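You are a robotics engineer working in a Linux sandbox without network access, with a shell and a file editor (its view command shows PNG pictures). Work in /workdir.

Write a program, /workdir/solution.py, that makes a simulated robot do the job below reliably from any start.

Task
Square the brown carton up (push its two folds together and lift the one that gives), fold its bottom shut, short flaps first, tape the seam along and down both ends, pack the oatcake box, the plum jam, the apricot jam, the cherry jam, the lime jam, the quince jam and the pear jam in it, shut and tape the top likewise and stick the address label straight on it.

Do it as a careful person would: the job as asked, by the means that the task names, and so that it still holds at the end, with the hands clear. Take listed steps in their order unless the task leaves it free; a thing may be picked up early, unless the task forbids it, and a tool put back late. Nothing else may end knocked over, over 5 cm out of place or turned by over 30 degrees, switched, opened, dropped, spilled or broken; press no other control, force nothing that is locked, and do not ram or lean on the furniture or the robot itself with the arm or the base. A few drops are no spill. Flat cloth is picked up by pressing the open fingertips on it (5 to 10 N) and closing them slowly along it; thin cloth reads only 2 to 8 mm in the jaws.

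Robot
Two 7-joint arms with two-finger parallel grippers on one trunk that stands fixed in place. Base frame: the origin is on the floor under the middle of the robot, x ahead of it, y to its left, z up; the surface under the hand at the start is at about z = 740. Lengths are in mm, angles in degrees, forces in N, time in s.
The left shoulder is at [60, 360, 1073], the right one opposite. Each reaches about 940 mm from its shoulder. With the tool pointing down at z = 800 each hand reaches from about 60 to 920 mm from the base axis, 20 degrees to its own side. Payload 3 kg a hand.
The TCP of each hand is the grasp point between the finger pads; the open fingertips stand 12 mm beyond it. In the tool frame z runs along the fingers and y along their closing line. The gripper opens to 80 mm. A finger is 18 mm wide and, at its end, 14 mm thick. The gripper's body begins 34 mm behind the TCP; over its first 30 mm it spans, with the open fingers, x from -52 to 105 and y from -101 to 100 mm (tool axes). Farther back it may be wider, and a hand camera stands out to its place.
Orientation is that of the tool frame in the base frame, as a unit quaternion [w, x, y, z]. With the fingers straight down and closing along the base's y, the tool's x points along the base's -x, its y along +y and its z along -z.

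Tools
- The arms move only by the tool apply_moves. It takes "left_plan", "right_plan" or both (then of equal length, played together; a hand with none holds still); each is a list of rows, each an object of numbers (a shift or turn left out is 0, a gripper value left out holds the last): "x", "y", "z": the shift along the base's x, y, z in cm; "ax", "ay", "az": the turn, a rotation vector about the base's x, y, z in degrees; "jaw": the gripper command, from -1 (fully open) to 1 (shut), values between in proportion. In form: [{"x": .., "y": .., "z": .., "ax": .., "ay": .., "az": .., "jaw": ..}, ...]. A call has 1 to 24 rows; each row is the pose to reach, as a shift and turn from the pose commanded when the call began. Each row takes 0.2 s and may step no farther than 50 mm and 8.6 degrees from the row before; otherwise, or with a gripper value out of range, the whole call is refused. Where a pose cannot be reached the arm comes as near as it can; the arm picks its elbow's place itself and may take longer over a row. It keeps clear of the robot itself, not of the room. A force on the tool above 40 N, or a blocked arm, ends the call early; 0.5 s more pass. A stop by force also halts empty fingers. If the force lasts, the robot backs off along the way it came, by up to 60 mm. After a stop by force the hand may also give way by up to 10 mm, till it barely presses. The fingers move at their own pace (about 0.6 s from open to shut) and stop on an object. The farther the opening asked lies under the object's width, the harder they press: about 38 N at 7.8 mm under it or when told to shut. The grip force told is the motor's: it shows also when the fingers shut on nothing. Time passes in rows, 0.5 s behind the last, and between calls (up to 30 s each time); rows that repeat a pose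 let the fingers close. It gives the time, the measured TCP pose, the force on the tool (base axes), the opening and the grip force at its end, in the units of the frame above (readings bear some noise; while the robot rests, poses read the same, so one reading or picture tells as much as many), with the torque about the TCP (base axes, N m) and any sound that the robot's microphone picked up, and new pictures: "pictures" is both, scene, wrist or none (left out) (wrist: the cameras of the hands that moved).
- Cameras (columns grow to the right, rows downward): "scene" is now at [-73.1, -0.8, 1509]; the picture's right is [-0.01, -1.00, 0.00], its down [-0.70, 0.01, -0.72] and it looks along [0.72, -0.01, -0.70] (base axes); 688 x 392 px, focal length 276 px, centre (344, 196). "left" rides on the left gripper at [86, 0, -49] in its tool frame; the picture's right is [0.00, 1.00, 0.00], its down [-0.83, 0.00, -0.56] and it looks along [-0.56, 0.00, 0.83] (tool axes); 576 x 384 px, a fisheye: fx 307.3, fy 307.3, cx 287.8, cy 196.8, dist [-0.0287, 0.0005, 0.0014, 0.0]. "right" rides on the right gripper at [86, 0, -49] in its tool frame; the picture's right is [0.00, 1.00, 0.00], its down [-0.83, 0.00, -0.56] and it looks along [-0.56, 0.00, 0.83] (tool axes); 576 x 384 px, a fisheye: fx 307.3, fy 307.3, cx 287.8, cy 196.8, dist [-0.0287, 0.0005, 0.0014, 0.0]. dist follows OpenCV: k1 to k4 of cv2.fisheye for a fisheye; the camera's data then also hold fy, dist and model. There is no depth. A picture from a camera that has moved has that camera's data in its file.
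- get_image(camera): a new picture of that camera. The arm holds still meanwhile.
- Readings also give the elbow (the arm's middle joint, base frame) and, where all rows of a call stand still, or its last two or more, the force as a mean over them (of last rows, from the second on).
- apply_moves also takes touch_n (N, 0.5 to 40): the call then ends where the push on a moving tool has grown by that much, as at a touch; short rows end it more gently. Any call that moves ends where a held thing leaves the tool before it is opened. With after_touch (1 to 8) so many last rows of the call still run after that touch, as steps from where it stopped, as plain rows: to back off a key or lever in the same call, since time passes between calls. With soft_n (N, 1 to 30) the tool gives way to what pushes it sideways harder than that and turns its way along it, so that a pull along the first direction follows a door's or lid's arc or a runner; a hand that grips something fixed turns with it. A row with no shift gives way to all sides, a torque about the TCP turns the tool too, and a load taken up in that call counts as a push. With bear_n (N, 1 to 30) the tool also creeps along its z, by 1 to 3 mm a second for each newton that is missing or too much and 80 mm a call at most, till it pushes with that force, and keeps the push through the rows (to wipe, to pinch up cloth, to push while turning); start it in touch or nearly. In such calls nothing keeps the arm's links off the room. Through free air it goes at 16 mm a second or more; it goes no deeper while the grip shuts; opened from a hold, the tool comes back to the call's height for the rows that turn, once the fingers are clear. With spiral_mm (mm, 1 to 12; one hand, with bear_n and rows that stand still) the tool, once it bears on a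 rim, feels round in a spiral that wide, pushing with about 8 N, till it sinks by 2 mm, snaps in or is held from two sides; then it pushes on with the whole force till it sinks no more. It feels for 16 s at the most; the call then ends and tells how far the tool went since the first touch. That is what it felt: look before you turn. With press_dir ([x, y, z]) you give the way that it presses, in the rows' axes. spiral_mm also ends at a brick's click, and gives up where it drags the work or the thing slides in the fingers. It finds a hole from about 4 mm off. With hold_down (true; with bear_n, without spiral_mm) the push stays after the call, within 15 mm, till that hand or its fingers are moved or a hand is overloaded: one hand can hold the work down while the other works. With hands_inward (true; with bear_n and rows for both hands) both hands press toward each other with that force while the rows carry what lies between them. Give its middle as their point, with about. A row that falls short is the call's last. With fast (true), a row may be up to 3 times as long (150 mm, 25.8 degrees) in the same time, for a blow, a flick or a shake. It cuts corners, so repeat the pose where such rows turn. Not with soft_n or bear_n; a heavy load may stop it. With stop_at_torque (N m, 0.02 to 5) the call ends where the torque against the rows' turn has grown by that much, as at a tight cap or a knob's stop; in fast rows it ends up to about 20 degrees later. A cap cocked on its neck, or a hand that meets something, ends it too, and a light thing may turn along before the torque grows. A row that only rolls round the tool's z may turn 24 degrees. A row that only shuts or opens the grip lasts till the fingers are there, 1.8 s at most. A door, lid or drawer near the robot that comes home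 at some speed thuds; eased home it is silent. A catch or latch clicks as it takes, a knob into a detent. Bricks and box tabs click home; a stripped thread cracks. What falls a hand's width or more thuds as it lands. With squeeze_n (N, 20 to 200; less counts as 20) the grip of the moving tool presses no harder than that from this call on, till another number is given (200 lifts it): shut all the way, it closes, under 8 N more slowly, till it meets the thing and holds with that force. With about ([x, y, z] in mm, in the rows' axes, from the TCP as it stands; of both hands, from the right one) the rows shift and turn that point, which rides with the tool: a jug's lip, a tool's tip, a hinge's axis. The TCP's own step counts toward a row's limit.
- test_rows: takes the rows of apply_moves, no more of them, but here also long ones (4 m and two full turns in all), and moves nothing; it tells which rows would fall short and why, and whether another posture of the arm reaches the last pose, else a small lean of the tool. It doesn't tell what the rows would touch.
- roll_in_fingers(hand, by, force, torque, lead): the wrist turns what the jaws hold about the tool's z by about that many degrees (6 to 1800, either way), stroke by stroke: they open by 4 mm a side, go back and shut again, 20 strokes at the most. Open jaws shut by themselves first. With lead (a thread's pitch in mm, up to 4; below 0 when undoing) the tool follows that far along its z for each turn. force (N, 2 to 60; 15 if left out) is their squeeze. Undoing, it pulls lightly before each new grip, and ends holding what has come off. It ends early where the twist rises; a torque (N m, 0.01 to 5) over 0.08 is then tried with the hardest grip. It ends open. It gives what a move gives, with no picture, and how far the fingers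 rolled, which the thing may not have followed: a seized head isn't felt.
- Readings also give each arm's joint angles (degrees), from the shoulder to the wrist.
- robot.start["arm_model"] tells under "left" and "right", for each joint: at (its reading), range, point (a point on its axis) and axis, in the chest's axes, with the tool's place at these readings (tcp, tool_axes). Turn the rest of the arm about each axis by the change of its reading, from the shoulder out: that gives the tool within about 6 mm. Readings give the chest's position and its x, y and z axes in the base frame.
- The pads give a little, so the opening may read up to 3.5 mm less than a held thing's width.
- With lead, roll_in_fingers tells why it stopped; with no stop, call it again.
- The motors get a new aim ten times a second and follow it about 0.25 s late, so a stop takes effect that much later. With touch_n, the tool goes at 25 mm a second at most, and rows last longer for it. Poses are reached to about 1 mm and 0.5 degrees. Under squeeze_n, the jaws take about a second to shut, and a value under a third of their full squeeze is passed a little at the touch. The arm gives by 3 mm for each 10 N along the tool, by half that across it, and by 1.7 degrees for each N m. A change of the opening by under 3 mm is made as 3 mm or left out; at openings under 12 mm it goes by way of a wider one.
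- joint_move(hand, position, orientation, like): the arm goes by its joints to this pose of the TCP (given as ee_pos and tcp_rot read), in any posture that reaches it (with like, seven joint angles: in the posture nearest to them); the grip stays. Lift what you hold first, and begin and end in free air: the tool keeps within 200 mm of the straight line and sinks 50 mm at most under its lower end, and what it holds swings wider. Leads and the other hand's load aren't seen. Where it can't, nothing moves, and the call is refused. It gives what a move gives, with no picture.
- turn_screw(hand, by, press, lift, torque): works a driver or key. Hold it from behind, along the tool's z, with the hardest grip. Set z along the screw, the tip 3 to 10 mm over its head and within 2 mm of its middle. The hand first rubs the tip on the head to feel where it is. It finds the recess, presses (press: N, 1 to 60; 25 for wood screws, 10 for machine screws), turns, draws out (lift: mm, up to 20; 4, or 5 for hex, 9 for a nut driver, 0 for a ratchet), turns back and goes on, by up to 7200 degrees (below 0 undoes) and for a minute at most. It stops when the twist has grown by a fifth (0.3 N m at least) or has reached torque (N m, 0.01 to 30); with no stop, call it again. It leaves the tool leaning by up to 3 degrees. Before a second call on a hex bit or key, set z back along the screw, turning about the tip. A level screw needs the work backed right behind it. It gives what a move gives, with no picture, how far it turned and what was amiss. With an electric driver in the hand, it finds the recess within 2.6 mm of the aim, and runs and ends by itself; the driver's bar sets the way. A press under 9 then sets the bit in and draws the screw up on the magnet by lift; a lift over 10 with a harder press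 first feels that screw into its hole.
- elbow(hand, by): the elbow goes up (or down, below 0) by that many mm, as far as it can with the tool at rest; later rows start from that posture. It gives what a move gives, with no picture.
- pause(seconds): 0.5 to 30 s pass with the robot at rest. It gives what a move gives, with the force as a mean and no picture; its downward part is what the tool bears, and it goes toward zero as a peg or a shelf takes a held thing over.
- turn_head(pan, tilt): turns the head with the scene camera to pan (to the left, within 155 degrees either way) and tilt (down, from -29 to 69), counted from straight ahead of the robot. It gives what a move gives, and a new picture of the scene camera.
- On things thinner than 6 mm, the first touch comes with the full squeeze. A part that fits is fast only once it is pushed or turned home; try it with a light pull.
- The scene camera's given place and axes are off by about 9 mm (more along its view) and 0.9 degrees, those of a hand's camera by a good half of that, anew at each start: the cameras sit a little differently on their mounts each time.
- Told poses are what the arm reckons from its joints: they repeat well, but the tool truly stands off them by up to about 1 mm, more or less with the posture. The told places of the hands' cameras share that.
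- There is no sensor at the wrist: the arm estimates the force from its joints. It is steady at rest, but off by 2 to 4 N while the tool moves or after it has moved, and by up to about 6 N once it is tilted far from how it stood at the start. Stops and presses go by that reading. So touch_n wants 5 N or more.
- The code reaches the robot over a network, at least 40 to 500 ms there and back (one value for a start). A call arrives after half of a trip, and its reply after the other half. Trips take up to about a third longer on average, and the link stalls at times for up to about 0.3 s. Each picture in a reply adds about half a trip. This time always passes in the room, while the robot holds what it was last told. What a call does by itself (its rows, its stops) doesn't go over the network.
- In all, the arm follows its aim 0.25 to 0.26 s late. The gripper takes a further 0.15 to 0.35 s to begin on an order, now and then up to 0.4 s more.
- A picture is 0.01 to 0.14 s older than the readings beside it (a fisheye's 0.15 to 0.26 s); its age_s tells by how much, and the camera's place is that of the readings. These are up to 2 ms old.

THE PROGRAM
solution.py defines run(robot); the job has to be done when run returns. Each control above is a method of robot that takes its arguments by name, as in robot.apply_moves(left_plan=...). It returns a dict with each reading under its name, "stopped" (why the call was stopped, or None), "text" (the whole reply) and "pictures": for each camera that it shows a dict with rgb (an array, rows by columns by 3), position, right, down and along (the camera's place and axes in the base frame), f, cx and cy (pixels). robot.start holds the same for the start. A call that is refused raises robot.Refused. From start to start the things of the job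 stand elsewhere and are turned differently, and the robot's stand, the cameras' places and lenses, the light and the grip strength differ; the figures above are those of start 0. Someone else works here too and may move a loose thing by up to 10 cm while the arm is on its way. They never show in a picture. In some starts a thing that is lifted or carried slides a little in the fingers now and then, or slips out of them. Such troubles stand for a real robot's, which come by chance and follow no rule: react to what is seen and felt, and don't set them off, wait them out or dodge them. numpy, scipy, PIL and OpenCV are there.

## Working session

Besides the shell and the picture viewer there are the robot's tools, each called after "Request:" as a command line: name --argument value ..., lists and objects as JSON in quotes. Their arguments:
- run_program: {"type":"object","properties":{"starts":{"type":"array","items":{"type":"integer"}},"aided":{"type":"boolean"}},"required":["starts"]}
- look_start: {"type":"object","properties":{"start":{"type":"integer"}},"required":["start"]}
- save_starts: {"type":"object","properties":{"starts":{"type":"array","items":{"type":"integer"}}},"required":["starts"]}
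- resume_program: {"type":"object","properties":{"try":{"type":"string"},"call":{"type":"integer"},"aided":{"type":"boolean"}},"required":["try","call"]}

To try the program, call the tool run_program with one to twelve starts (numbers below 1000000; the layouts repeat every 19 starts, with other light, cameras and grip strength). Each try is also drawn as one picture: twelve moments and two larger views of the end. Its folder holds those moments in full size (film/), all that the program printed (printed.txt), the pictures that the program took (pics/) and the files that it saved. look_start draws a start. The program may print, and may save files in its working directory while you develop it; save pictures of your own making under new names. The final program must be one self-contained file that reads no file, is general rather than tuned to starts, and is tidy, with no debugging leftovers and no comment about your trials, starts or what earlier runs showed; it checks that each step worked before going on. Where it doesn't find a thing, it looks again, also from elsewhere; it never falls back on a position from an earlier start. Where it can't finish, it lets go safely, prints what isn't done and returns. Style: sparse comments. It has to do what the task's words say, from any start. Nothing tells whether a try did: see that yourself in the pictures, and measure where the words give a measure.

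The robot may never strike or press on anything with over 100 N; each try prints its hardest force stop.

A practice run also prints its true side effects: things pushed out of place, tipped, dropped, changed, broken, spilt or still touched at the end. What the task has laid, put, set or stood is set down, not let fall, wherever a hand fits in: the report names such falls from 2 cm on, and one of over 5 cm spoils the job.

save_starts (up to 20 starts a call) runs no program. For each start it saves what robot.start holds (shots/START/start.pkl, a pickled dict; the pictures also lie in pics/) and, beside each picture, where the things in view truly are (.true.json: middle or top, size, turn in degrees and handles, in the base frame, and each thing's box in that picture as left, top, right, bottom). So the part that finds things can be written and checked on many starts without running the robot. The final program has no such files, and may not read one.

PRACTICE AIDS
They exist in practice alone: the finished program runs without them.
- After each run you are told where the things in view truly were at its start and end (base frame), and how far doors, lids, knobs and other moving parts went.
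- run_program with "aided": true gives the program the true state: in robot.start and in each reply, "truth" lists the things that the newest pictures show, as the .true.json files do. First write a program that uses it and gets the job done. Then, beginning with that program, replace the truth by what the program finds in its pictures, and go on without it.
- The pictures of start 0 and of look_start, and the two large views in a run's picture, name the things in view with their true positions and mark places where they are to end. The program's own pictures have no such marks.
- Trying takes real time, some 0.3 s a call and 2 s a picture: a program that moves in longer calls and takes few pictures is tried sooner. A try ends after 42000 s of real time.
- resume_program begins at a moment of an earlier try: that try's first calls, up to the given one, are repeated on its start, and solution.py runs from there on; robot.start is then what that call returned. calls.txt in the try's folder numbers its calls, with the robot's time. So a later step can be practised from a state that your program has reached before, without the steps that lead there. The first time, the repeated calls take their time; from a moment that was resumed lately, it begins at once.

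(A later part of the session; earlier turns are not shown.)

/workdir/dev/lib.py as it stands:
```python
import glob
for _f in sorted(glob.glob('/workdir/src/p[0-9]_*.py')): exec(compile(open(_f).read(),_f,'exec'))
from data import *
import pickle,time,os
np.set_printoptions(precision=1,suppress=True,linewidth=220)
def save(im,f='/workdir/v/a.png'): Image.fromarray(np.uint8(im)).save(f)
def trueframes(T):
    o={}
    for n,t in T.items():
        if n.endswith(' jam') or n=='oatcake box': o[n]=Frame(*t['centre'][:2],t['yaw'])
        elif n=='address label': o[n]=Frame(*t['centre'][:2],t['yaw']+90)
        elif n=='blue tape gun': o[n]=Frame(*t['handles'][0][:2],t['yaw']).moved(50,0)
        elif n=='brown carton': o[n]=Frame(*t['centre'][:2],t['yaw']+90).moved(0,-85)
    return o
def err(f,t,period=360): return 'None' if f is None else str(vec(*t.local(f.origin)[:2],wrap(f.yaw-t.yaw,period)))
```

```bash
cd /workdir/dev; python3 lg.py 095_start53 186 216 | cut -c1-200
```

```text
186 apply tape:1694>tumble:1654>play:239 l[708 75 906]F[1 9 0]w72 r[643 -192 906]F[-4 -12 6]w71 
187 apply tape:1694>tumble:1662>play:239 l[698 76 913]F[0 8 -1]w72 r[649 -194 913]F[-3 -16 2]w71 
188 apply tape:1694>tumble:1665>play:239 l[698 84 906]F[-3 -7 0]w72 r[646 -203 906]F[1 -1 4]w71 
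189 apply tape:1694>tumble:1666>play:239 l[702 109 1056]F[-2 -6 -1]w72 r[641 -229 1056]F[1 0 4]w71 
190 apply inspect:1294>travel:772>play:239 l[710 151 1079]F[-1 -5 0]w80 r[634 -270 1078]F[0 -1 0]w80 
191 apply inspect:1294>travel:772>play:239 l[717 186 1099]F[0 -2 0]w80 r[628 -306 1098]F[0 0 -1]w80 
192 pause inspect:1295>look:1202>rest:259 l[717 186 1098]F[0 -2 0]w80 r[628 -306 1098]F[0 0 0]w80 
193 get_i tape:1695>inspect:1295>look:1203  
194 get_i tape:1695>inspect:1295>look:1203  
194 CARTON bottom 2 guess (672.0, -59.2, -10.2) [87, 87, 44, 44] got (671.9, -59.5, -10.6) [86, 84, 42, 44] 0.8 true (672.5, -59.0, -9.7) [87, 87, 42, 43] [89.9]
195 apply travel:763>change_posture:787>play:239 l[717 186 1098]F[0 -2 0]w80 r[864 -352 854]F[-1 0 0]w80 
196 joint travel:763>change_posture:790>reposture:297 l[717 186 1098]F[0 -2 0]w80 r[864 -352 854]F[-3 0 2]w80 
197 apply pick:1335>travel:772>play:239 l[717 186 1098]F[0 -2 0]w80 r[864 -353 814]F[-2 0 1]w56 
198 apply pick:1337>glide:783>play:239 l[717 186 1098]F[0 -2 -1]w80 r[864 -353 836]F[-1 -1 1]w56 
199 pause pick:1338>look:1202>rest:259 l[717 186 1098]F[0 -2 0]w80 r[864 -353 836]F[-2 -1 0]w56 
200 get_i take_gun:1543>pick:1338>look:1203  
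200 REFIND tape gun True moved 3.0 err [-3.1  3.3 -0.6]
201 apply pick:1345>take:1352>play:239 l[717 186 1098]F[0 -3 0]w80 r[862 -351 799]F[-1 0 0]w56 
202 apply take:1353>feel:279>play:239 l[717 186 1098]F[0 -2 0]w80 r[862 -351 768]F[-1 1 0]w56 
203 apply take:1353>grip:273>play:239 l[717 186 1098]F[0 -2 0]w80 r[862 -351 769]F[1 -1 1]w22 
204 apply take:1362>shift:269>play:239 l[717 186 1098]F[0 -3 0]w80 r[861 -352 856]F[0 1 -3]w22 
205 apply begin:1587>travel:772>play:239 l[714 178 1091]F[-2 -5 1]w0 r[862 -351 856]F[2 -1 -3]w22 
206 apply begin:1587>travel:772>play:239 l[710 170 1085]F[-2 -7 0]w0 r[862 -352 856]F[-2 0 -4]w22 
207 apply travel:770>glide:783>play:239 l[710 170 1085]F[-2 -7 1]w0 r[862 -351 1017]F[-1 -1 -4]w22 
208 apply get_ready:1715>travel:772>play:239 l[710 170 1085]F[-2 -7 0]w0 r[706 -174 1127]F[0 -4 0]w22 
209 apply get_ready:1715>travel:772>play:239 l[710 170 1085]F[-2 -7 0]w0 r[571 -20 1221]F[0 -2 -1]w22 
210 apply handle:1425>get_ready:1717>play:239 l[710 10 1086]F[-2 -6 0]w0 r[571 -20 1221]F[1 -2 1]w22 
211 apply handle:1425>get_ready:1718>play:239 l[610 10 1084]F[2 -6 -2]w0 r[570 -19 1221]F[-4 -3 3]w22 
212 apply handle:1425>get_ready:1719>play:239 l[633 200 1085]F[-2 -7 1]w0 r[571 -20 1220]F[-1 -4 -1]w22 
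213 apply handle:1425>get_ready:1721>play:239 l[634 200 1086]F[-3 -7 1]w0 r[626 -306 1164]F[0 -2 0]w22 
214 apply draw_back:776>travel:772>play:239 l[560 300 1081]F[1 -2 1]w0 r[626 -306 1164]F[-1 -2 1]w22 
214 FAIL <lambda>:1860>tape:1696>run_tape:1726>begin:1587>travel:767>require:30 Trouble('no safe way for the arm')
215 get_i   
216 get_i   
```

```bash
cd /workdir/dev; python3 lg.py 095_start55 238 262 | cut -c1-200; echo; python3 lg.py 095_start51 372 393 | cut -c1-200; cat fakejob.py | head -60
```

```text
238 get_i spread:1757>inspect:1295>look:1203  
238 CARTON top 2 guess (623.7, -30.7, -10.3) [-58, -58, -18, -18] got (623.1, -29.1, -14.1) [-58, -58, -18, -18] 0.67 true (623.0, -30.0, -14.3) [-57, -57, -18, -17] [89.9]
238 STEP 8 packing wall 550
239 apply pick:1335>travel:772>play:239 l[712 482 842]F[0 0 1]w80 r[579 -277 1034]F[1 -1 2]w80 
240 pause pick:1338>look:1202>rest:259 l[712 481 842]F[0 0 1]w80 r[579 -277 1034]F[1 -2 2]w80 
241 get_i fetch:1524>pick:1338>look:1203  
241 refind oatcake box True moved 0.7 err [ 0.3  0.4 -0.2]
242 apply pick:1345>take:1352>play:239 l[714 481 826]F[0 0 0]w80 r[579 -277 1034]F[2 -1 2]w80 
243 apply take:1353>feel:279>play:239 l[714 481 797]F[0 -1 2]w80 r[579 -277 1034]F[2 -1 2]w80 
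244 apply take:1353>grip:273>play:239 l[714 481 797]F[0 -1 2]w39 r[579 -277 1034]F[2 -1 2]w80 
245 apply take:1362>shift:269>play:239 l[713 481 885]F[1 0 1]w34 r[579 -277 1034]F[2 -1 3]w80 row 6 (left hand): the held thing left the tool
246 apply handle:1430>grip:273>play:239 l[713 481 884]F[1 0 1]w80 r[579 -277 1034]F[2 -1 3]w80 
247 apply look_at:1274>travel:772>play:239 l[664 440 960]F[1 0 0]w80 r[579 -277 1034]F[1 0 3]w80 
248 pause look_at:1275>look:1202>rest:259 l[664 440 960]F[1 0 0]w80 r[579 -277 1034]F[1 0 3]w80 
249 get_i look_for:1280>look_at:1275>look:1203  
249 REFIND oatcake box True moved 50.6 err [-10.8   8.9   0.2]
250 apply pick:1335>travel:772>play:239 l[754 451 842]F[0 0 2]w80 r[579 -277 1034]F[-1 0 1]w80 
251 pause pick:1338>look:1202>rest:259 l[754 451 842]F[0 0 2]w80 r[579 -277 1034]F[-1 0 1]w80 
252 get_i fetch:1524>pick:1338>look:1203  
252 REFIND oatcake box True moved 19.3 err [-26.9  -1.8  -2.2]
253 apply pick:1335>travel:772>play:239 l[805 383 846]F[0 0 1]w80 r[579 -277 1034]F[-1 0 0]w80 
254 pause pick:1338>look:1202>rest:259 l[806 383 846]F[0 0 1]w80 r[579 -277 1034]F[-1 0 0]w80 
255 get_i errand:1495>pick:1338>look:1203  
255 refind cherry jam True moved 1.0 err [ 1.1 -1.   0. ]
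256 apply pick:1345>take:1352>play:239 l[804 383 831]F[2 1 1]w80 r[579 -277 1034]F[0 0 0]w80 
257 apply take:1353>feel:279>play:239 l[804 383 802]F[1 0 1]w80 r[579 -277 1034]F[0 0 0]w80 
258 apply take:1353>grip:273>play:239 l[804 383 802]F[2 0 1]w50 r[579 -277 1034]F[0 0 0]w80 
259 apply take:1362>shift:269>play:239 l[804 383 890]F[1 1 -1]w50 r[579 -277 1034]F[1 -1 0]w80 
260 apply put:1369>travel:772>play:239 l[685 335 889]F[2 1 0]w50 r[579 -277 1034]F[0 1 1]w80 
261 apply put:1372>feel:279>play:239 l[685 335 801]F[2 -1 1]w50 r[579 -277 1034]F[0 0 1]w80 row 19 (left hand): changed by as much as was asked
262 apply let_go:1381>grip:273>play:239 l[685 335 801]F[1 -1 1]w64 r[579 -277 1034]F[0 0 1]w80 

372 apply pick:1335>travel:772>play:239 l[677 215 1030]F[0 0 -2]w80 r[561 -407 845]F[0 -2 -1]w80 
373 pause pick:1338>look:1202>rest:259 l[677 215 1030]F[0 0 -2]w80 r[561 -407 845]F[0 -2 -1]w80 
374 get_i fetch:1524>pick:1338>look:1203  
374 refind pear jam True moved 1.8 err [1.7 0.4 0. ]
375 apply pick:1345>take:1352>play:239 l[677 215 1030]F[0 0 -2]w80 r[559 -408 832]F[-1 -1 0]w80 
376 apply take:1353>feel:279>play:239 l[677 215 1030]F[0 0 -2]w80 r[558 -409 802]F[2 -1 1]w80 
377 apply take:1353>grip:273>play:239 l[677 215 1030]F[0 0 -2]w80 r[558 -408 801]F[2 0 1]w49 
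378 apply take:1362>shift:269>play:239 l[677 215 1030]F[0 0 -2]w80 r[558 -408 890]F[-2 -1 -1]w49 
379 apply travel:763>change_posture:787>play:239 l[677 215 1030]F[0 0 -3]w80 r[590 -346 985]F[-1 -2 0]w31 heard: thud / row 7 (right hand): the held thing left the tool
380 apply handle:1430>grip:273>play:239 l[677 215 1030]F[0 0 -3]w80 r[590 -346 986]F[-1 -1 0]w80 
381 apply look_at:1274>travel:772>play:239 l[677 215 1030]F[-1 0 -1]w80 r[540 -346 961]F[-2 1 1]w80 
382 pause look_at:1275>look:1202>rest:259 l[677 215 1030]F[-1 0 -1]w80 r[540 -346 961]F[-2 1 1]w80 
383 get_i look_for:1280>look_at:1275>look:1203  
383 REFIND pear jam False moved 0.0 err [  -5.1 -123.     0. ]
384 apply travel:763>change_posture:787>play:239 l[677 215 1030]F[-1 0 -1]w80 r[540 -346 961]F[-2 1 1]w80 
385 joint travel:763>change_posture:790>reposture:297 l[677 215 1030]F[0 -1 -2]w80 r[480 -346 1040]F[-1 0 0]w80 
386 apply look_at:1274>travel:772>play:239 l[677 215 1030]F[0 -1 -2]w80 r[481 -346 1040]F[-2 0 1]w80 
387 pause look_at:1275>look:1202>rest:259 l[677 215 1030]F[0 -1 -2]w80 r[480 -346 1040]F[-2 0 1]w80 
388 get_i look_for:1280>look_at:1275>look:1203  
389 apply look_at:1274>travel:772>play:239 l[677 215 1030]F[0 0 -2]w80 r[565 -381 960]F[-1 -1 0]w80 
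390 pause look_at:1275>look:1202>rest:259 l[677 215 1030]F[1 0 -2]w80 r[565 -380 961]F[0 -1 0]w80 
391 get_i look_for:1282>look_at:1275>look:1203  
391 FAIL pack:1775><genexpr>:1775>handle:1424>look_for:1283>stand_up:1408>require:30 Trouble('the pear jam has fallen out of reach')
392 get_i   
393 get_i   
import lib
def _req(c,m):
    if not c and any(k in m for k in ('safe way','out of reach','no place','no room')): raise Trouble(m)
lib.require=_req; lib.lies_flat_at=lambda *a:True; lib.tape_gaps=lambda *a:0; lib.LABEL.fit=lambda *a:None
class FakeJob(Job):
    carton=None
    def look(s,*hands): s.robot.t+=1; return [None]*len(hands)
    def survey(s):
        b=s.bot; T={}
        for m in [int(x) for x in os.listdir('/workdir/shots') if int(x)%19==s.n]: T.update(layout(m))
        F=trueframes(T)
        for k,d in (('left wall',-120),('back wall',85)):
            if 'brown carton '+k in T: W=T['brown carton '+k]; F['brown carton']=Frame(*W['centre'][:2],wrap(bearing(W['axis'])-180)).moved(0,d)
        G={3:(861,-356,-1),7:(879,-380,-7),11:(946,-294,22),13:(835,-279,13),14:(856,-295,4)}.get(s.n,(834,-371+(100 if s.n in(4,8) else 0),10))
        F['blue tape gun']=Frame(*G).moved(-43,-17)
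        b.table,b.half_width=find_table([View(p,table_colour(p),np.zeros(6)) for p in s.robot.start['pictures'].values()])
        for x,y,z,yaw,pitch in SURVEY: b.travel({h:[(vec(x,k*y,z),Rz(k*yaw)@Ry(pitch)@DOWN,80)] for h,k in SIDES.items()},b.table)
        s.box,s.label,s.gun,s.carton=(Thing(k,F[n]) for k,n in((BOX,'oatcake box'),(LABEL,'address label'),(GUN,'blue tape gun'),(FLAT,'brown carton')))
        s.label.frame=s.label.frame.moved(0,0,wrap(s.label.frame.yaw,180)-s.label.frame.yaw); s.carton.frame=Frame(s.carton.frame.x,s.carton.frame.y,wrap(s.carton.frame.yaw))
        jars=[]
        for n in JAMS: t=Thing(JAR,Frame(F[n+' jam'].x,F[n+' jam'].y,0)); t.name=n+' jam'; jars.append(t)
        b.things=[s.box,s.label,s.gun,s.carton]+jars; s.goods=[s.box]+jars; s.settle()
    def refind(s,thing,*a):
        s.robot.target=thing
        for h in SIDES: s.robot.minw[h]={JAR:49,BOX:39,GUN:22}.get(thing.kind,0)
        return True
    def look_over(s): s.bot.travel({h:[(vec(40,k*310,1050),DOWN,80)] for h,k in SIDES.items()},s.bot.table)
    def fit_carton(s,shape,angles,choices=()): return s.carton.frame,angles,1
    def find_stuck_label(s): s.inspect(TOP_UP,SHUT); return s.carton.frame.moved(44,30,90 if s.n%2 else -90)
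    def put_on_table(s,*a,**k): s.puts=getattr(s,'puts',0)+1; return Job.put_on_table(s,*a,**k)
def why(b,hand,q,skip):
    P,r=b.arms[hand].links(q[None]); o={'slack%d'%np.minimum(q-b.arms[hand].low,b.arms[hand].high-q).argmin():3*b.arms[hand].slack(q[None])[0],'trunk':np.hypot(P[0,:,0],P[0,:,1]).min()-190,'table':(P[0,:,2]-TABLE-r).min(),'wall':((b.half_width+15-abs(b.table.local(P)[0,:,1]))-r).min()}
    for t in [t for t in b.things if t is not skip]: g=t.gap(P)[0]-r; o[t.name+str(g.argmin())]=g.min()
    k=min(o,key=o.get); return k,round(o[k])
def explain(b,hand,path,skip=None):
    m,_,top,entry,_,Q=b.plan(hand,path,None); onward=densify([entry]+path); Q=b.postures(hand,*entry[:2]); o=f'{hand} plan {m:.0f} from {b.aim[hand][0]} q {b.joints(hand)} entry {entry[0]} room {b.room_along(hand,[top]+swing(hand,top,entry)):.0f} n={len(Q)}'
    if len(Q):
        M=b.trace(hand,Q,onward)[1]; q=Q[M.argmax()]; o+=f' best {M.max():.0f} {q}'; w=[]
        for i,x in enumerate(onward): q,miss=b.arms[hand].follow(q[None],*x[:2]); q=q[0]; w.append((why(b,hand,q,skip)[::-1],i,round(miss[0])))
        o+=f' {min(w)} of {len(onward)} miss {max(x[2] for x in w)}'
    return o
_travel=Pilot.travel
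def travel(b,paths,frame=BASE,like=None,detour=False,skip=None):
    try: return _travel(b,paths,frame,like,detour)
    except Trouble as e:
        raise Trouble(str(e)+''.join('\n      '+explain(b,h,[frame.pose(*w) for w in p],skip) for h,p in paths.items()))
Pilot.travel=travel
_choose=Job.choose
def choose(s,hand,options,thing):
    c=_choose(s,hand,options,thing)
    if c is None and len(options)<=4:
        for f,g in options[:2]:
            p,R,o=f.pose(*g)
            s.robot.warn.insert(0,f"CHOOSE {thing.name} room{s.bot.room_along(hand,[(p+UP*z,R) for z in (0,20,50,100)],opening=o,skip=thing):.0f} stretch{norm(p-210*R[:,2]-SHOULDERS[hand]):.0f} "+explain(s.bot,hand,[f.pose(*offset(g,0,0,z)) for z in (45,0,45)]))
    return c
FakeJob.choose=choose
if os.environ.get('V'):
  _t2=Pilot.travel
  def travel2(b,paths,frame=BASE,like=None,detour=False):
    for h,p in paths.items():
```

```bash
cd /workdir; ls; ls src dev; wc -l src/p*.py; ls -d tries/* 2>/dev/null | tail -20
```

```text
__pycache__
dev
pics
runs
shots
solution.py
src
src_075
start0
v
dev:
cam.py
data.py
e.py
e1.py
ed.py
fake.py
fakejob.py
flap.py
flap2.py
flap3.py
flip.py
kin.py
last.sh
lay.py
lg.py
lib.py
lib0.py
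mc.py
mk.sh
pack.py
sheet.py
swivel.py
t1.py
t10.py
t11.py
t12.py
t13.py
t14.py
t15.py
t16.py
t17.py
t18.py
t19.py
t2.py
t20.py
t21.py
t22.py
t23.py
t24.py
t25.py
t26.py
t27.py
t28.py
t29.py
t3.py
t30.py
t31.py
t32.py
t33.py
t34.py
t35.py
t36.py
t37.py
t4.py
t40.py
t41.py
t42.py
t43.py
t44.py
t45.py
t46.py
t47.py
t48.py
t49.py
t5.py
t50.py
t51.py
t52.py
t53.py
t54.py
t55.py
t56.py
t57.py
t6.py
t7.py
t8.py
t9.py
tape.py
top.py
turn.py

src:
dbg.py
go.sh
mk.sh
p1_core.py
p2_view.py
p3_pilot.py
p4_moves.py
p5_carton.py
p6_job.py
x_card.py
x_fine.py
x_lay.py
x_survey.py
x_tuck.py
x_up.py
  302 src/p1_core.py
  317 src/p2_view.py
  180 src/p3_pilot.py
  229 src/p4_moves.py
  117 src/p5_carton.py
  744 src/p6_job.py
 1889 total
```

```bash
cd /workdir/src; cat p6_job.py
```

```text
# ---------------------------------------------------------------- the job

SURVEY = ((20, 300, 1080, 0, 0), (130, 220, 1040, 55, 8), (100, 370, 940, 0, 8),
          (170, 340, 1080, -90, 12), (240, 330, 1020, -170, 8))
CAMERA = vec(86, 0, -49)
SHOULDERS = {h: vec(60, side * 360, 1073) for h, side in SIDES.items()}
TURN_UP = dict(low=TABLE + 88.5, high=TABLE + 135.5, rolls=(30, -60), dips=(12, 12), carry=TABLE + 172)
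TURN_OVER = dict(low=TABLE + 107, high=TABLE + 82, rolls=(180, 0), dips=(-12, -3, -.1, -.1, .1, .1, 4, 13), carry=TABLE + 180)
SPREAD, HALF_SHUT, SHUT = [-58, -58, -18, -18], [87, 87, 44, 44], [90] * 4
# Jars at one end of the carton: x, y, the hand's yaw, its pitch on the jar, and the jar's tilt on the way in.
SLOTS = (56, 79, 0, -6, 16), (-56, 79, 180, -6, 16), (0, 72, 0, -12, 0)
TAPING_POSTURE = vec(61, 4, -42, 139, -156, 53, -4)
BY_NECK, BY_TAIL = 14, 28                    # the hand's pitch on the tape gun, to carry it and to drag it


def stretch(hand, p, R):
    """How far the wrist must at least be from the shoulder; 719 is a straight arm."""
    x, y, z = (p - SHOULDERS[hand]) @ R
    return np.hypot(np.hypot(x, y) - 88, z - 210)


def footprint(frame, path):
    """The places on the table over which a hand comes lower than the goods' tops."""
    P = np.concatenate([frame.points(p + hand_points(w) @ R.T) for p, R, w in path])
    return P[P[:, 2] < JAR_TOP + 15] * (1, 1, 0) + UP * TABLE


def floor(frame, length, width):
    return np.array([frame.at(x, y, TABLE) for x in np.linspace(-length, length, 9) for y in np.linspace(-width, width, 9)])


def grasps(kind, pitches, cants=(0,)):
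    """Ways to hold a thing, in its own frame."""
    if kind is GUN:
        return [(vec(-80 * (pitch == BY_TAIL), 0, TABLE + 29), Ry(-pitch) @ DOWN, 56) for pitch in pitches]
    return [(Rz(yaw) @ vec(-6 * np.sign(pitch) * (abs(pitch) > 45), 0, kind.top - 3 - np.clip(abs(pitch) - 12, 0, 30) / 6),
             Rz(yaw) @ Rx(cant) @ Ry(-pitch) @ DOWN, opening)
            for opening, pitch, cant, yaw in product((80, 64), pitches, cants, range(0, 360, 10 if kind is JAR else 180))]


def within_reach(gun):
    """Where a tape gun that lies there has to be drawn, along its handle, before it can be lifted."""
    places = [gun.moved(-d, 0) for d in range(0, 150, 10)]
    return min(places, key=lambda place: max(703, stretch(RIGHT, *place.pose(*grasps(GUN, [BY_NECK])[0])[:2])))


class Job:
    def __init__(self, robot):
        self.robot, self.bot = robot, Pilot(robot)
        self.green, self.mounts = {}, {h: np.zeros(6) for h in SIDES}
        self.held, self.gun_home, self.views = {}, None, []

    # ---- looking

    def look(self, *hands):
        """Views from hands' cameras. Pictures lag, so the arms first come to rest."""
        self.bot.rest()
        pictures = {h: self.robot.get_image(camera=h)['pictures'][h] for h in hands}
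        for h, picture in pictures.items():
            if h not in self.green:
                self.green[h] = table_colour(picture)
        return [View(picture, self.green[h], self.mounts[h]) for h, picture in pictures.items()]

    def survey(self):
        bot = self.bot
        bot.table, bot.half_width = find_table([View(p, table_colour(p), np.zeros(6)) for p in self.robot.start['pictures'].values()])
        views = {h: [] for h in SIDES}
        for shift in (0, 0, 0, 0, 0), (20, -70, 50, 25, 0), (-20, 40, 30, -25, 0):
            for x, y, z, yaw, pitch in np.add(SURVEY, shift):
                bot.travel({h: [(vec(x, s * y, z), Rz(s * yaw) @ Ry(pitch) @ DOWN, 80)] for h, s in SIDES.items()}, bot.table)
                for h, view in zip(SIDES, self.look(*SIDES)):
                    views[h].append(view)
            if self.take_stock(views):
                return self.settle()
        raise Trouble('not all things are in sight')

    def take_stock(self, views):
        """Finds the things of the job in both hands' views. Tells whether all are there."""
        bot, every = self.bot, views[LEFT] + views[RIGHT]
        area = bot.table.moved(300, 0), 760, 1240
        self.box, self.label, self.gun, self.carton = (Thing(k, k.search(every, *area)[0][1]) for k in (BOX, LABEL, GUN, FLAT))
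        bot.things = [self.box, self.label, self.gun, self.carton]

        def lids():
            found = JAR.search(every, bot.table.moved(230, 0), 500, 1200, count=12)
            return [Frame(f.x, f.y, 0) for score, f in found if score > JAR.least and bot.gap(f.at(0, 0, TABLE)) > 12]

        self.mounts = calibrate(views, lids()[:6])
        bot.table, bot.half_width = find_table(every)
        jars = [Thing(JAR, f) for f in (JAR.fit(every, f) for f in lids()) if f][:6]
        frames = [thing.kind.fit(every, thing.frame) for thing in bot.things]
        if len(jars) < 6 or None in frames:
            return False
        for thing, frame in zip(bot.things, frames):
            thing.frame = frame
        self.goods = [self.box] + name_jams(every, jars)
        bot.things += jars
        return True

    def settle(self):
        x = self.bot.table.x + 92
        y = -3 - .6 * (x - 620)
        spare = np.clip(y - self.bot.table.y + self.bot.half_width - 475, 0, 25)
        self.work = Frame(x, y - spare, -6 - spare / 6)
        self.slide = self.best_slide()

    def sightings(self, kind, thing, views, size):
        """Places near a thing's last one that look like a kind and are not taken, as (score, frame)."""
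        return [(score, f) for score, f in kind.search(views, thing.frame, size + 160, size + 160, count=4)
                if score > kind.least and f.distance(thing.frame) < size / 2 and self.bot.gap(f.at(0, 0, kind.top - 15), thing) > 5]

    def refind(self, thing, views, size=260):
        """Finds a thing at or near its last place. Tells whether it was found."""
        for place in [thing.frame] * (thing.kind is GUN) + [f for _, f in self.sightings(thing.kind, thing, views, size)]:
            frame = thing.kind.fit(views, place)
            if frame:
                thing.frame = frame
                return True
        return False

    def find_fallen(self, jar, views):
        for score, frame in self.sightings(FALLEN, jar, views, 400):
            if score > JAR.search(views, frame, 120, 120)[0][0]:
                jar.frame = frame
                return True
        return False

    def look_at(self, hand, frame, z, back, yaw):
        self.bot.travel({hand: [(vec(min(frame.x - back, 760), np.clip(frame.y, -380, 440), z), Rz(yaw) @ DOWN, 80)]})
        return self.look(hand)

    def look_for(self, hand, thing):
        """Looks for a thing from several sides, and stands it up if it is a jar that has fallen over."""
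        for post in (960, 50, 0), (1040, 110, 30), (1040, 110, -30):
            views = self.look_at(hand, thing.frame, *post)
            if thing.kind is JAR and self.find_fallen(thing, views):
                views = self.look_at(hand, thing.frame, 960, 0, 0)
                if self.find_fallen(thing, views) and self.stand_up(hand, thing):
                    return
            elif self.refind(thing, views, 400):
                return
        raise Trouble(f'the {thing.name} is not to be found')

    def inspect(self, shape, angles):
        """Looks at the carton from its ends and finds its place and the angles of its shape."""
        for higher in 0, 90, 150:
            z = max(shape(angles)[..., 2].max() + 110, TABLE + 290) + higher
            posts = {h: self.carton.frame.pose((0, side * 250, z), crosswise(side, 14)) for h, side in SIDES.items()}
            self.bot.travel({h: [(np.clip(p, (0, -330, 0), (760, 400, 2000)), R, 80)] for h, (p, R) in posts.items()})
            self.views = self.look(*SIDES)
            frame, found, match = self.fit_carton(shape, angles, range(0, 139, 6) if shape is lying else range(-72, 91, 6))
            if match > .45:
                self.carton.frame, self.carton.blocks = frame, bounds(shape(found))
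                return found
        raise Trouble('the carton is not as it should be')

    def fit_carton(self, shape, angles, choices=()):
        return fit_carton(self.views, self.carton.frame, shape, angles, choices)

    # ---- picking and placing

    def choose(self, hand, options, thing):
        """The best of some (frame, grasp) pairs for a hand, or None."""
        bot, ranked = self.bot, []
        for rank, (frame, grasp) in enumerate(options):
            p, R, opening = frame.pose(*grasp)
            room = min(bot.room_along(hand, [(p + UP * z, R) for z in (0, 20, 50, 100)], opening=opening, skip=thing),
                       (p + BODY @ R.T)[:, 2].min() - TABLE - 10)
            twist = abs(lean_and_yaw(hand, R) - lean_and_yaw(hand, bot.aim[hand][1]))[2]
            if room > 2 and stretch(hand, p, R) < 716:
                ranked.append((min(room, 20) - max(0, stretch(hand, p, R) - 670) / 3 - twist / 25
                               - norm(lean_and_yaw(hand, R)[:2]) / 3 + opening / 4, rank))
        best = [options[rank] for _, rank in sorted(ranked, reverse=True)[:16]]
        for first_try in True, False:
            for frame, grasp in best:
                if bot.plan(hand, [frame.pose(*offset(grasp, 0, 0, z)) for z in (45, 0, 45)]).margin > 5:
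                    return frame, grasp
            if best and first_try:
                bot.draw_back(hand)
        return None

    def pick(self, hand, thing, pitches, cants=(0,), lift=88):
        """Looks at a thing from close by and takes it. Tells if there was a way to."""
        bot = self.bot
        for _ in range(6):
            choice = self.choose(hand, [(thing.frame, g) for g in grasps(thing.kind, pitches, cants)], thing)
            if choice is None:
                return False
            planned, grasp = choice
            bot.travel({hand: [offset(grasp, 0, 0, z) for z in (45, 0, 45)]}, planned)
            height = max(45, 94 - grasp[1][2] @ CAMERA) + 60 * (BY_TAIL in pitches)
            bot.glide({hand: planned.pose(*offset(grasp[:2], 0, 0, height))})
            if not self.refind(thing, self.look(hand)):
                self.look_for(hand, thing)
                continue
            if thing.kind is not GUN:
                thing.frame = thing.frame.moved(0, 0, wrap(planned.yaw - thing.frame.yaw) if thing.kind is JAR
                                                else 180 * round(wrap(planned.yaw - thing.frame.yaw) / 180))
            if thing.frame.distance(planned) < 10 and abs(wrap(thing.frame.yaw - planned.yaw)) < 8:
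                if self.take(hand, thing, grasp, lift):
                    return True
        raise Trouble(f'the {thing.name} cannot be picked up')

    def take(self, hand, thing, grasp, lift=88):
        bot = self.bot
        width, squeeze = {BOX: (39, 20), GUN: (22, 200)}.get(thing.kind, (49, 20))
        bot.play({hand: [offset(grasp, 0, 0, 30)]}, thing.frame)
        if bot.feel(hand, thing.frame.at(*grasp[0]), 9) or abs(bot.grip(hand, 0, squeeze_n=squeeze) - width) > 6:
            bot.grip(hand, grasp[2])
            bot.shift({hand: UP * 45}, step=20)
            return False
        bot.things.remove(thing)
        closing = grasp[1][:, 1]
        grasp = grasp[0], turn(np.degrees(np.cross(closing, unit(closing * (1, 1, 0))))) @ grasp[1], grasp[2]
        self.held[hand] = thing, grasp
        bot.load[hand] = (thing.corners() - grasp[0]) @ grasp[1]
        bot.shift({hand: UP * lift}, step=16)
        return True

    def put(self, hand, frame, pose, way, play, clear, blind):
        """Lowers what a hand holds by some offsets from a pose till it stands, and lets go. Tells if there was room."""
        bot = self.bot
        over = offset(pose[:2], *way[0][:2], clear)
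        bot.travel({hand: [over, pose[:2], over]}, frame)
        if blind:
            bot.play({hand: [offset(over, 0, 0, -blind)]}, frame, step=12, rest=1)
        bot.feel(hand, frame.points(pose[0] + way), 7)
        if bot.pose(hand)[0][2] > pose[0][2] + 18:
            bot.play({hand: [over]}, frame, step=20)
            return False
        self.let_go(hand, play, clear)
        return True

    def let_go(self, hand, play, clear):
        bot = self.bot
        bot.grip(hand, min(80, bot.width(hand) + play))
        del self.held[hand]
        bot.load[hand] = np.zeros((0, 3))
        bot.shift({hand: UP * 30}, step=12)
        bot.shift({hand: UP * (clear - 25)})

    def put_on_table(self, hand, *zones):
        """Stands what a hand holds outside the first zone that leaves a place, else where it came from.
        Tells if it has moved."""
        thing, grasp = self.held[hand]
        for zone in *zones, None:
            places = [thing.frame] if zone is None else self.free_places(hand, thing, zone)
            while choice := self.choose(hand, [(f, (*grasp[:2], self.bot.width(hand) + 18)) for f in places], thing):
                if self.put(hand, choice[0], grasp, [-3 * UP], 14, 88, 0):
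                    thing.frame = choice[0]
                    self.bot.things.append(thing)
                    return zone is not None
                places = [f for f in places if f.distance(choice[0]) > 70]
        raise Trouble(f'no place for the {thing.name}')

    def stand_up(self, hand, jar):
        jar.fallen = True
        options = [(jar.frame, (vec(12, 0, TABLE + 25), Ry(lean) @ Rz(yaw) @ DOWN, opening))
                   for opening in (80, 68) for lean, yaw in ((48, 0), (35, 180), (25, 180))]
        for left in 3, 2, 1, 0:
            if choice := self.choose(hand, options, jar):
                break
            require(left and self.thin_out(jar.frame, 100), f'the {jar.name} has fallen out of reach')
        _, R, opening = grasp = choice[1]
        self.bot.travel({hand: [offset(grasp, 0, 0, z) for z in (60, 0, 60)]}, jar.frame)
        if not self.take(hand, jar, grasp):
            return False
        jar.fallen = False
        self.held[hand] = jar, (vec(0, 0, TABLE + 44), Ry(-90) @ R, opening)
        self.put_on_table(hand, floor(self.work, 110, 200))
        return True

    def handle(self, hand, errand):
        """Does an errand with a thing in the hand, and begins anew when that slips out."""
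        lost = None
        for _ in range(5):
            try:
                if lost:
                    self.look_for(hand, lost)
                return errand()
            except Slipped:
                require(hand in self.held, 'a hand lost its hold')
                lost, _ = self.held.pop(hand)
                self.bot.load[hand] = np.zeros((0, 3))
                self.bot.grip(hand, 80)
                lost.frame = Frame(*self.bot.pose(hand)[0][:2], lost.frame.yaw)
                self.bot.things.append(lost)
        raise Trouble('things keep slipping out of the fingers')

    def look_over(self):
        """Makes sure of where the loose things are now."""
        self.bot.travel({h: [(vec(40, s * 310, 1050), DOWN, 80)] for h, s in SIDES.items()}, self.bot.table)
        views = dict(zip(SIDES, self.look(*SIDES)))
< truncated lines 294-431 >
...art = []
        for _, f in sorted(places, key=lambda place: -place[0]):
            if len(apart) < 9 and all(f.distance(g) > 30 for g in apart):
                apart.append(f)
        return [f.moved(0, 0, yaw) for f in apart for yaw in range(0, 360, 30 if thing.kind is JAR else 180)]

    # ---- the steps

    def begin(self, legs, *args, hands=SIDES, like=None, frame=None):
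        """Travels to where a manoeuvre on the carton starts; gives its legs, ready to play."""
        legs = {h: legs(SIDES[h], *args) for h in hands}
        self.bot.travel({h: sum(legs[h], []) for h in hands}, frame or self.carton.frame, like)
        return [dict(zip(hands, leg)) for leg in zip(*legs.values())]

    def back_out(self):
        for shift in (0, 10, 25), (0, 20, 15), (0, 0, 100):
            with suppress(Stopped):
                self.bot.shift({h: vec(*shift) * (1, side, 1) for h, side in SIDES.items()}, self.carton.frame, step=12)

    def perform(self, legs, *args, steps):
        """Plays a manoeuvre of both hands, and backs out of it if they are stopped."""
        try:
            for leg, step in zip(self.begin(legs, *args), steps):
                with suppress(Slipped):
                    self.bot.play(leg, self.carton.frame, step=step, degrees=8, rest=2)
        except Stopped:
            self.back_out()

    def square(self):
        angle = 0
        for _ in range(4):
            try:
                self.open_out(angle)
            except Stopped:
                self.back_out()
            angle = self.inspect(lying, [85])[0]
            if abs(angle - 90) < 14:
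                return
            angle = 0 if angle < 6 else min(angle, 80)
            self.make_room(footprint(self.carton.frame, sum(opening_legs(1, angle, (0, 0, 0)) + opening_legs(-1, angle, (0, 0, 0)), [])))
        raise Trouble('the carton does not stay square')

    def open_out(self, angle):
        """Opens the carton well past square, since its creases spring back."""
        bot = self.bot
        for last_try in False, False, True:
            frame, slide = self.carton.frame, (0, 0, 0) if angle else self.slide
            down, meet, lift, let_go, *_ = self.begin(opening_legs, angle, slide)
            bot.play(down, frame, step=20)
            if angle or last_try or lies_flat_at(self.look(*SIDES), frame):
                break
            self.inspect(lying, [0])
            self.slide = self.best_slide()
            self.look_over()
            self.make_room(self.squaring_zone())
        bot.play(meet, frame, step=8)
        bot.play(lift, frame, step=5, degrees=4, rest=2)
        self.carton.frame = frame.moved(*slide).moved(0, 25 * (1 - cos(angle)) - 47)
        sunk = bot.press({RIGHT: -UP}, lambda: bot.force(RIGHT)[2], 9, 2, 12)
        over, to_stop, back = ({RIGHT: leg} for leg in opening_legs(-1, angle, slide, sunk)[4:])
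        bot.play({LEFT: let_go[LEFT]}, frame, step=25)
        bot.play(over, frame, step=6, rest=1)
        with suppress(Stopped):
            bot.play(to_stop, frame, step=5, touch_n=10)
        bot.play(back, frame, step=10)

    def tumble(self, how, shape, angles):
        """Takes the carton between both hands, turns it and sets it down at the work place."""
        bot = self.bot
        for _ in range(3):
            frame = self.carton.frame
            self.make_room(self.tumbling_zone(frame, how))
            with suppress(Stopped):
                over, near, meet, carry, release, away = self.begin(
                    lambda side: tumbling_legs(side, frame, self.work, **how), frame=BASE)
                bot.play(over, step=30)
                bot.play(near, step=10)
                bot.play(meet, step=4)
                bot.play({h: [clasp(side, frame, how['low'], how['rolls'][0], how['dips'][0])] for h, side in SIDES.items()},
                         step=3, rest=2)
                if (bot.force(LEFT) - bot.force(RIGHT)) @ frame.R[:, 1] / 2 > 9:
                    break
            self.back_out()
            self.inspect(shape, angles)
        else:
            raise Trouble('the hands get no hold on the carton')
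        bot.play(carry, step=14, degrees=6)
        self.carton.frame = self.work
        try:
            bot.play(release, step=3)
            bot.play(away)
        except Stopped:
            self.back_out()

    def shut(self, shape, rim, angles):
        """Folds the short flaps in, then the long ones over them, creasing each so that it stays."""
        creased = False
        for _ in range(9):
            angles = self.inspect(shape, angles)
            short, long = min(angles[:2]), min(angles[2:])
            if creased and short > 70 and long > 35:
                return
            creased = short > 70 and long > 23
            if creased:
                self.perform(crease_long_legs, rim, steps=(40, 8, 10, 30))
                angles = HALF_SHUT
            elif short > 35:
                self.perform(tuck_legs, rim, steps=(40, 8, 40, 40, 8, 20))
                angles = [85, 85, 33, 33]
            else:
                self.perform(crease_short_legs, rim, short - 2, steps=(40, 12, 25))
                angles = [50, 50, *angles[2:]]
        raise Trouble('the flaps do not stay folded')

    def tape(self, shape, rim):
        angles = HALF_SHUT
        for _ in range(2):
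            if self.carton.frame.distance(self.work) > 10 or abs(self.carton.frame.yaw - self.work.yaw) > 2.5:
                self.tumble(dict(low=rim - 20, high=rim - 20, rolls=(0, 0), dips=(12, 12), carry=rim - 20), shape, angles)
                self.inspect(shape, angles)
            self.run_tape(shape, rim)
            angles = self.inspect(shape, SHUT)
            if min(angles[2:]) > 78 and tape_gaps(self.views, self.carton.frame, rim + LID) == 0:
                return
        raise Trouble('the tape does not hold the seam')

    def run_tape(self, shape, rim):
        bot, frame = self.bot, self.carton.frame

        def path(lean):
            return [GUN_HANGS] + [frame.pose(*w) for w in sum(taping_legs(-1, rim + LID, lean), [])]

        def lean_from(postures):
            leans = np.arange(np.interp(bot.squeeze(RIGHT), (24, 34), (50, 36)), 20, -5)
            return next((lean for lean in leans if (bot.trace(RIGHT, postures, densify(path(lean)))[1] > 10).any()), 18)

        def get_ready():
            self.take_gun()
            behind, push, off = self.begin(trimming_legs, hands=[LEFT], frame=BASE)
            bot.travel({RIGHT: path(lean_from(bot.postures(RIGHT, *GUN_HANGS)))}, like=TAPING_POSTURE)
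            lean = lean_from(bot.joints(RIGHT)[None])
            bot.play(behind, step=25)
            bot.play(push, step=8, rest=2)
            bot.play(off, step=25)
            bot.load[RIGHT] = (self.gun.corners() - self.held[RIGHT][1][0]) @ GUN_HOLD
            bot.play({RIGHT: taping_legs(-1, rim + LID, lean)[0]}, frame, step=25)
            return lean

        lean = self.handle(RIGHT, get_ready)
        down, meet, up = ({RIGHT: leg} for leg in taping_legs(-1, rim + LID, lean)[1:4])
        near, shut, ease, aside, back, lower, stay, rise, leave = self.begin(hold_legs, rim, hands=[LEFT])
        bot.play(near, frame)
        bot.play(shut, frame, rest=2)
        self.carton.blocks = bounds(shape(SHUT))
        bot.play(down, frame, step=25, rest=2)
        tare = bot.force(RIGHT)[2]
        bot.play(meet, frame, step=4, rest=2)
        bot.play(up, frame, step=5, degrees=3, rest=2)
        sink = bot.press({RIGHT: -UP}, lambda: bot.force(RIGHT)[2] - tare, 9, 5.6, 10)
        first, second, corner, end, cut, away = ({RIGHT: leg} for leg in taping_legs(-1, rim + LID, lean, sink)[4:])
        bot.play(first, frame, step=8, rest=2)
        bot.play(ease, frame, step=4)
        bot.play(aside, frame)
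        bot.play(second, frame, step=8, degrees=4, rest=2)
        bot.play(back, frame)
        bot.play(lower, frame)
        bot.play(stay, frame, step=5, rest=2)
        bot.play(corner, frame, step=5, rest=2)
        bot.play(end, frame, step=5, rest=2)
        bot.play(cut, frame, step=8, degrees=3)
        bot.play(rise, frame)
        bot.mind_elbow(LEFT, leave[LEFT], frame)
        bot.play(leave, frame)
        self.handle(RIGHT, lambda: RIGHT in self.held and bot.play(away, frame))
        self.return_gun()

    def spread(self):
        """Bends the top flaps outward, so that the hands fit in."""
        self.make_room(floor(self.work, 135, 205))
        angles = [0] * 4
        for _ in range(6):
            angles = self.inspect(TOP_UP, angles)
            if max(angles[:2]) > -42:
                self.perform(spread_short_legs, steps=(25, 10, 25))
                angles = [*SPREAD[:2], *angles[2:]]
            elif max(angles[2:]) > -11:
                self.perform(spread_long_legs, steps=(25, 10, 25))
                angles = SPREAD
            else:
                return
        raise Trouble('the top flaps do not stay open')

    def pack(self):
        """The box goes in the middle, and three jars at each end."""
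        slots = {side: list(SLOTS) for side in SIDES.values()}
        for thing in self.goods:
            hand = self.hand_for(thing)
            side = SIDES[hand] if slots[SIDES[hand]] else -SIDES[hand]
            x, *slot = (28, 0, 0, 0, 0) if thing is self.box else slots[side].pop(0)
            require(any(self.handle(hand, lambda: self.stow(hand, thing, side, x + dx, *slot)) for dx in (0, -4, 4)),
                    f'the {thing.name} does not go in')

    def stow(self, hand, thing, side, x, y, yaw, pitch, tilt):
        bot, frame = self.bot, self.carton.frame
        self.fetch(hand, thing, pitch)
        if thing is self.box:
            pose, way = (vec(x, y, BOX_TOP + 1), DOWN), [-3 * UP]
        else:
            lean = Rx(side * 10) @ Rz(yaw) @ Ry(-tilt)
            foot = vec(x, side * y, TABLE + 8 + 25 * norm(lean[2, :2]))
            pose = foot + lean @ UP * (self.held[hand][1][0][2] - TABLE), lean @ Ry(-pitch) @ DOWN
            # A tilted jar is not pressed down, or its foot slides. The middle one goes in where there is most room.
            way = [UP] if tilt else [(0, -18 * side, 14), (0, 0, 14), -3 * UP]
        stowed = self.put(hand, frame, pose, way, 7, 190, 120)
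        if stowed:
            bot.travel({hand: [(vec(0, SIDES[hand] * 250, TABLE + 290), DOWN, 80)]}, frame)
        else:
            self.put_on_table(hand, floor(frame, 110, 200))
            self.inspect(TOP_UP, SPREAD)
        return stowed

    def peel_label(self):
        bot = self.bot
        near, scoop, peel, lift = peeling_legs()
        for _ in range(4):
            planned = self.label.frame = Frame(self.label.frame.x, self.label.frame.y, wrap(self.label.frame.yaw, 180, bot.table.yaw))
            bot.travel({LEFT: [(*w, 26) for w in near + scoop + lift]}, planned)
            bot.play({LEFT: near}, planned)
            if not self.refind(self.label, self.look(LEFT)):
                self.look_for(LEFT, self.label)
            elif self.label.frame.distance(planned) < 10:
                frame = self.label.frame.moved(0, 0, 180 * round((planned.yaw - self.label.frame.yaw) / 180))
                bot.play({LEFT: scoop}, frame, step=5, rest=1)
                bot.grip(LEFT, 0, squeeze_n=20)
                with suppress(Slipped):
                    bot.play({LEFT: peel}, frame, step=4)
                bot.play({LEFT: lift}, frame, step=15)
                if not self.refind(self.label, self.look(LEFT)):
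                    return
        raise Trouble('the label does not come off its stand')

    def lay_label(self):
        bot, frame = self.bot, self.carton.frame
        bot.load[LEFT] = np.array([(0, 0, 110)])
        _, over, pin, unpin = self.begin(pinning_legs, hands=[RIGHT])
        near, lay, off, away = self.begin(labelling_legs, hands=[LEFT])
        bot.play(near, frame, step=15, rest=3)
        with suppress(Slipped):
            bot.play(lay, frame, step=6, rest=1)
        bot.load[LEFT] = np.zeros((0, 3))
        bot.play(over, frame, step=20)
        bot.play(pin, frame, step=5, rest=2)
        bot.grip(LEFT, 12)
        bot.play(off, frame, step=5)
        bot.play(away, frame, step=15)
        bot.play(unpin, frame, step=20)

    def stick_label(self):
        bot = self.bot
        self.peel_label()
        for _ in range(3):
            self.lay_label()
            if place := self.find_stuck_label():
                break
        require(place, 'the label is not on the carton')
        spots = [(vec(x, 0, RIM + LID + 12), Rz(90 * np.sign(place.yaw)).T @ crosswise(1, 0), 30) for x in (-38, 0, 38)]
        bot.travel({LEFT: [offset(w, 0, 0, z) for w in spots for z in (30, 0)]}, place)
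        for spot in spots:
            bot.play({LEFT: [offset(spot, 0, 0, 12)]}, place)
            require(bot.feel(LEFT, place.at(*spot[0]) - 6 * UP, 7), 'the label is not pressed on')
            bot.shift({LEFT: 14 * UP}, step=10)
        place = self.find_stuck_label()
        require(place and abs(wrap(place.yaw - self.carton.frame.yaw, 90)) < 8, 'the label is not straight')

    def find_stuck_label(self):
        self.inspect(TOP_UP, SHUT)
        return STUCK_LABEL.fit(self.views, STUCK_LABEL.search(self.views, self.carton.frame, 260, 320)[0][1])

    def steps(self):
        return (('looking round', self.survey),
                ('making room', lambda: self.make_room(self.squaring_zone())),
                ('squaring the carton', self.square),
                ('standing it bottom up', lambda: self.tumble(TURN_UP, lying, [85])),
                ('shutting the bottom', lambda: self.shut(BOTTOM_UP, HIGH_RIM, [0] * 4)),
                ('taping the bottom', lambda: self.tape(BOTTOM_UP, HIGH_RIM)),
                ('turning it over', lambda: self.tumble(TURN_OVER, BOTTOM_UP, SHUT)),
                ('spreading the top flaps', self.spread),
                ('packing', self.pack),
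                ('shutting the top', lambda: self.shut(TOP_UP, RIM, SPREAD)),
                ('taping the top', lambda: self.tape(TOP_UP, RIM)),
                ('sticking the label on', self.stick_label),
                ('drawing the hands back', self.look_over))

    def give_up(self):
        """Sets down what the hands hold and draws them back."""
        def set_down(hand):
            self.put_on_table(hand, *[floor(self.work, 110, 200)] * (self.held[hand][0] is not self.gun))

        for hand, act in [*product(self.held, [set_down]), *product(SIDES, [self.bot.draw_back])]:
            with suppress(Trouble, self.robot.Refused):
                act(hand)


def run(robot):
    job = Job(robot)
    names, steps = zip(*job.steps())
    for i, step in enumerate(steps):
        try:
            step()
        except Exception as trouble:
            print(f'Stopped: {trouble}. Not done:', ', '.join(names[i:]))
            job.give_up()
            return
    print('The carton is packed, taped and labelled.')
```

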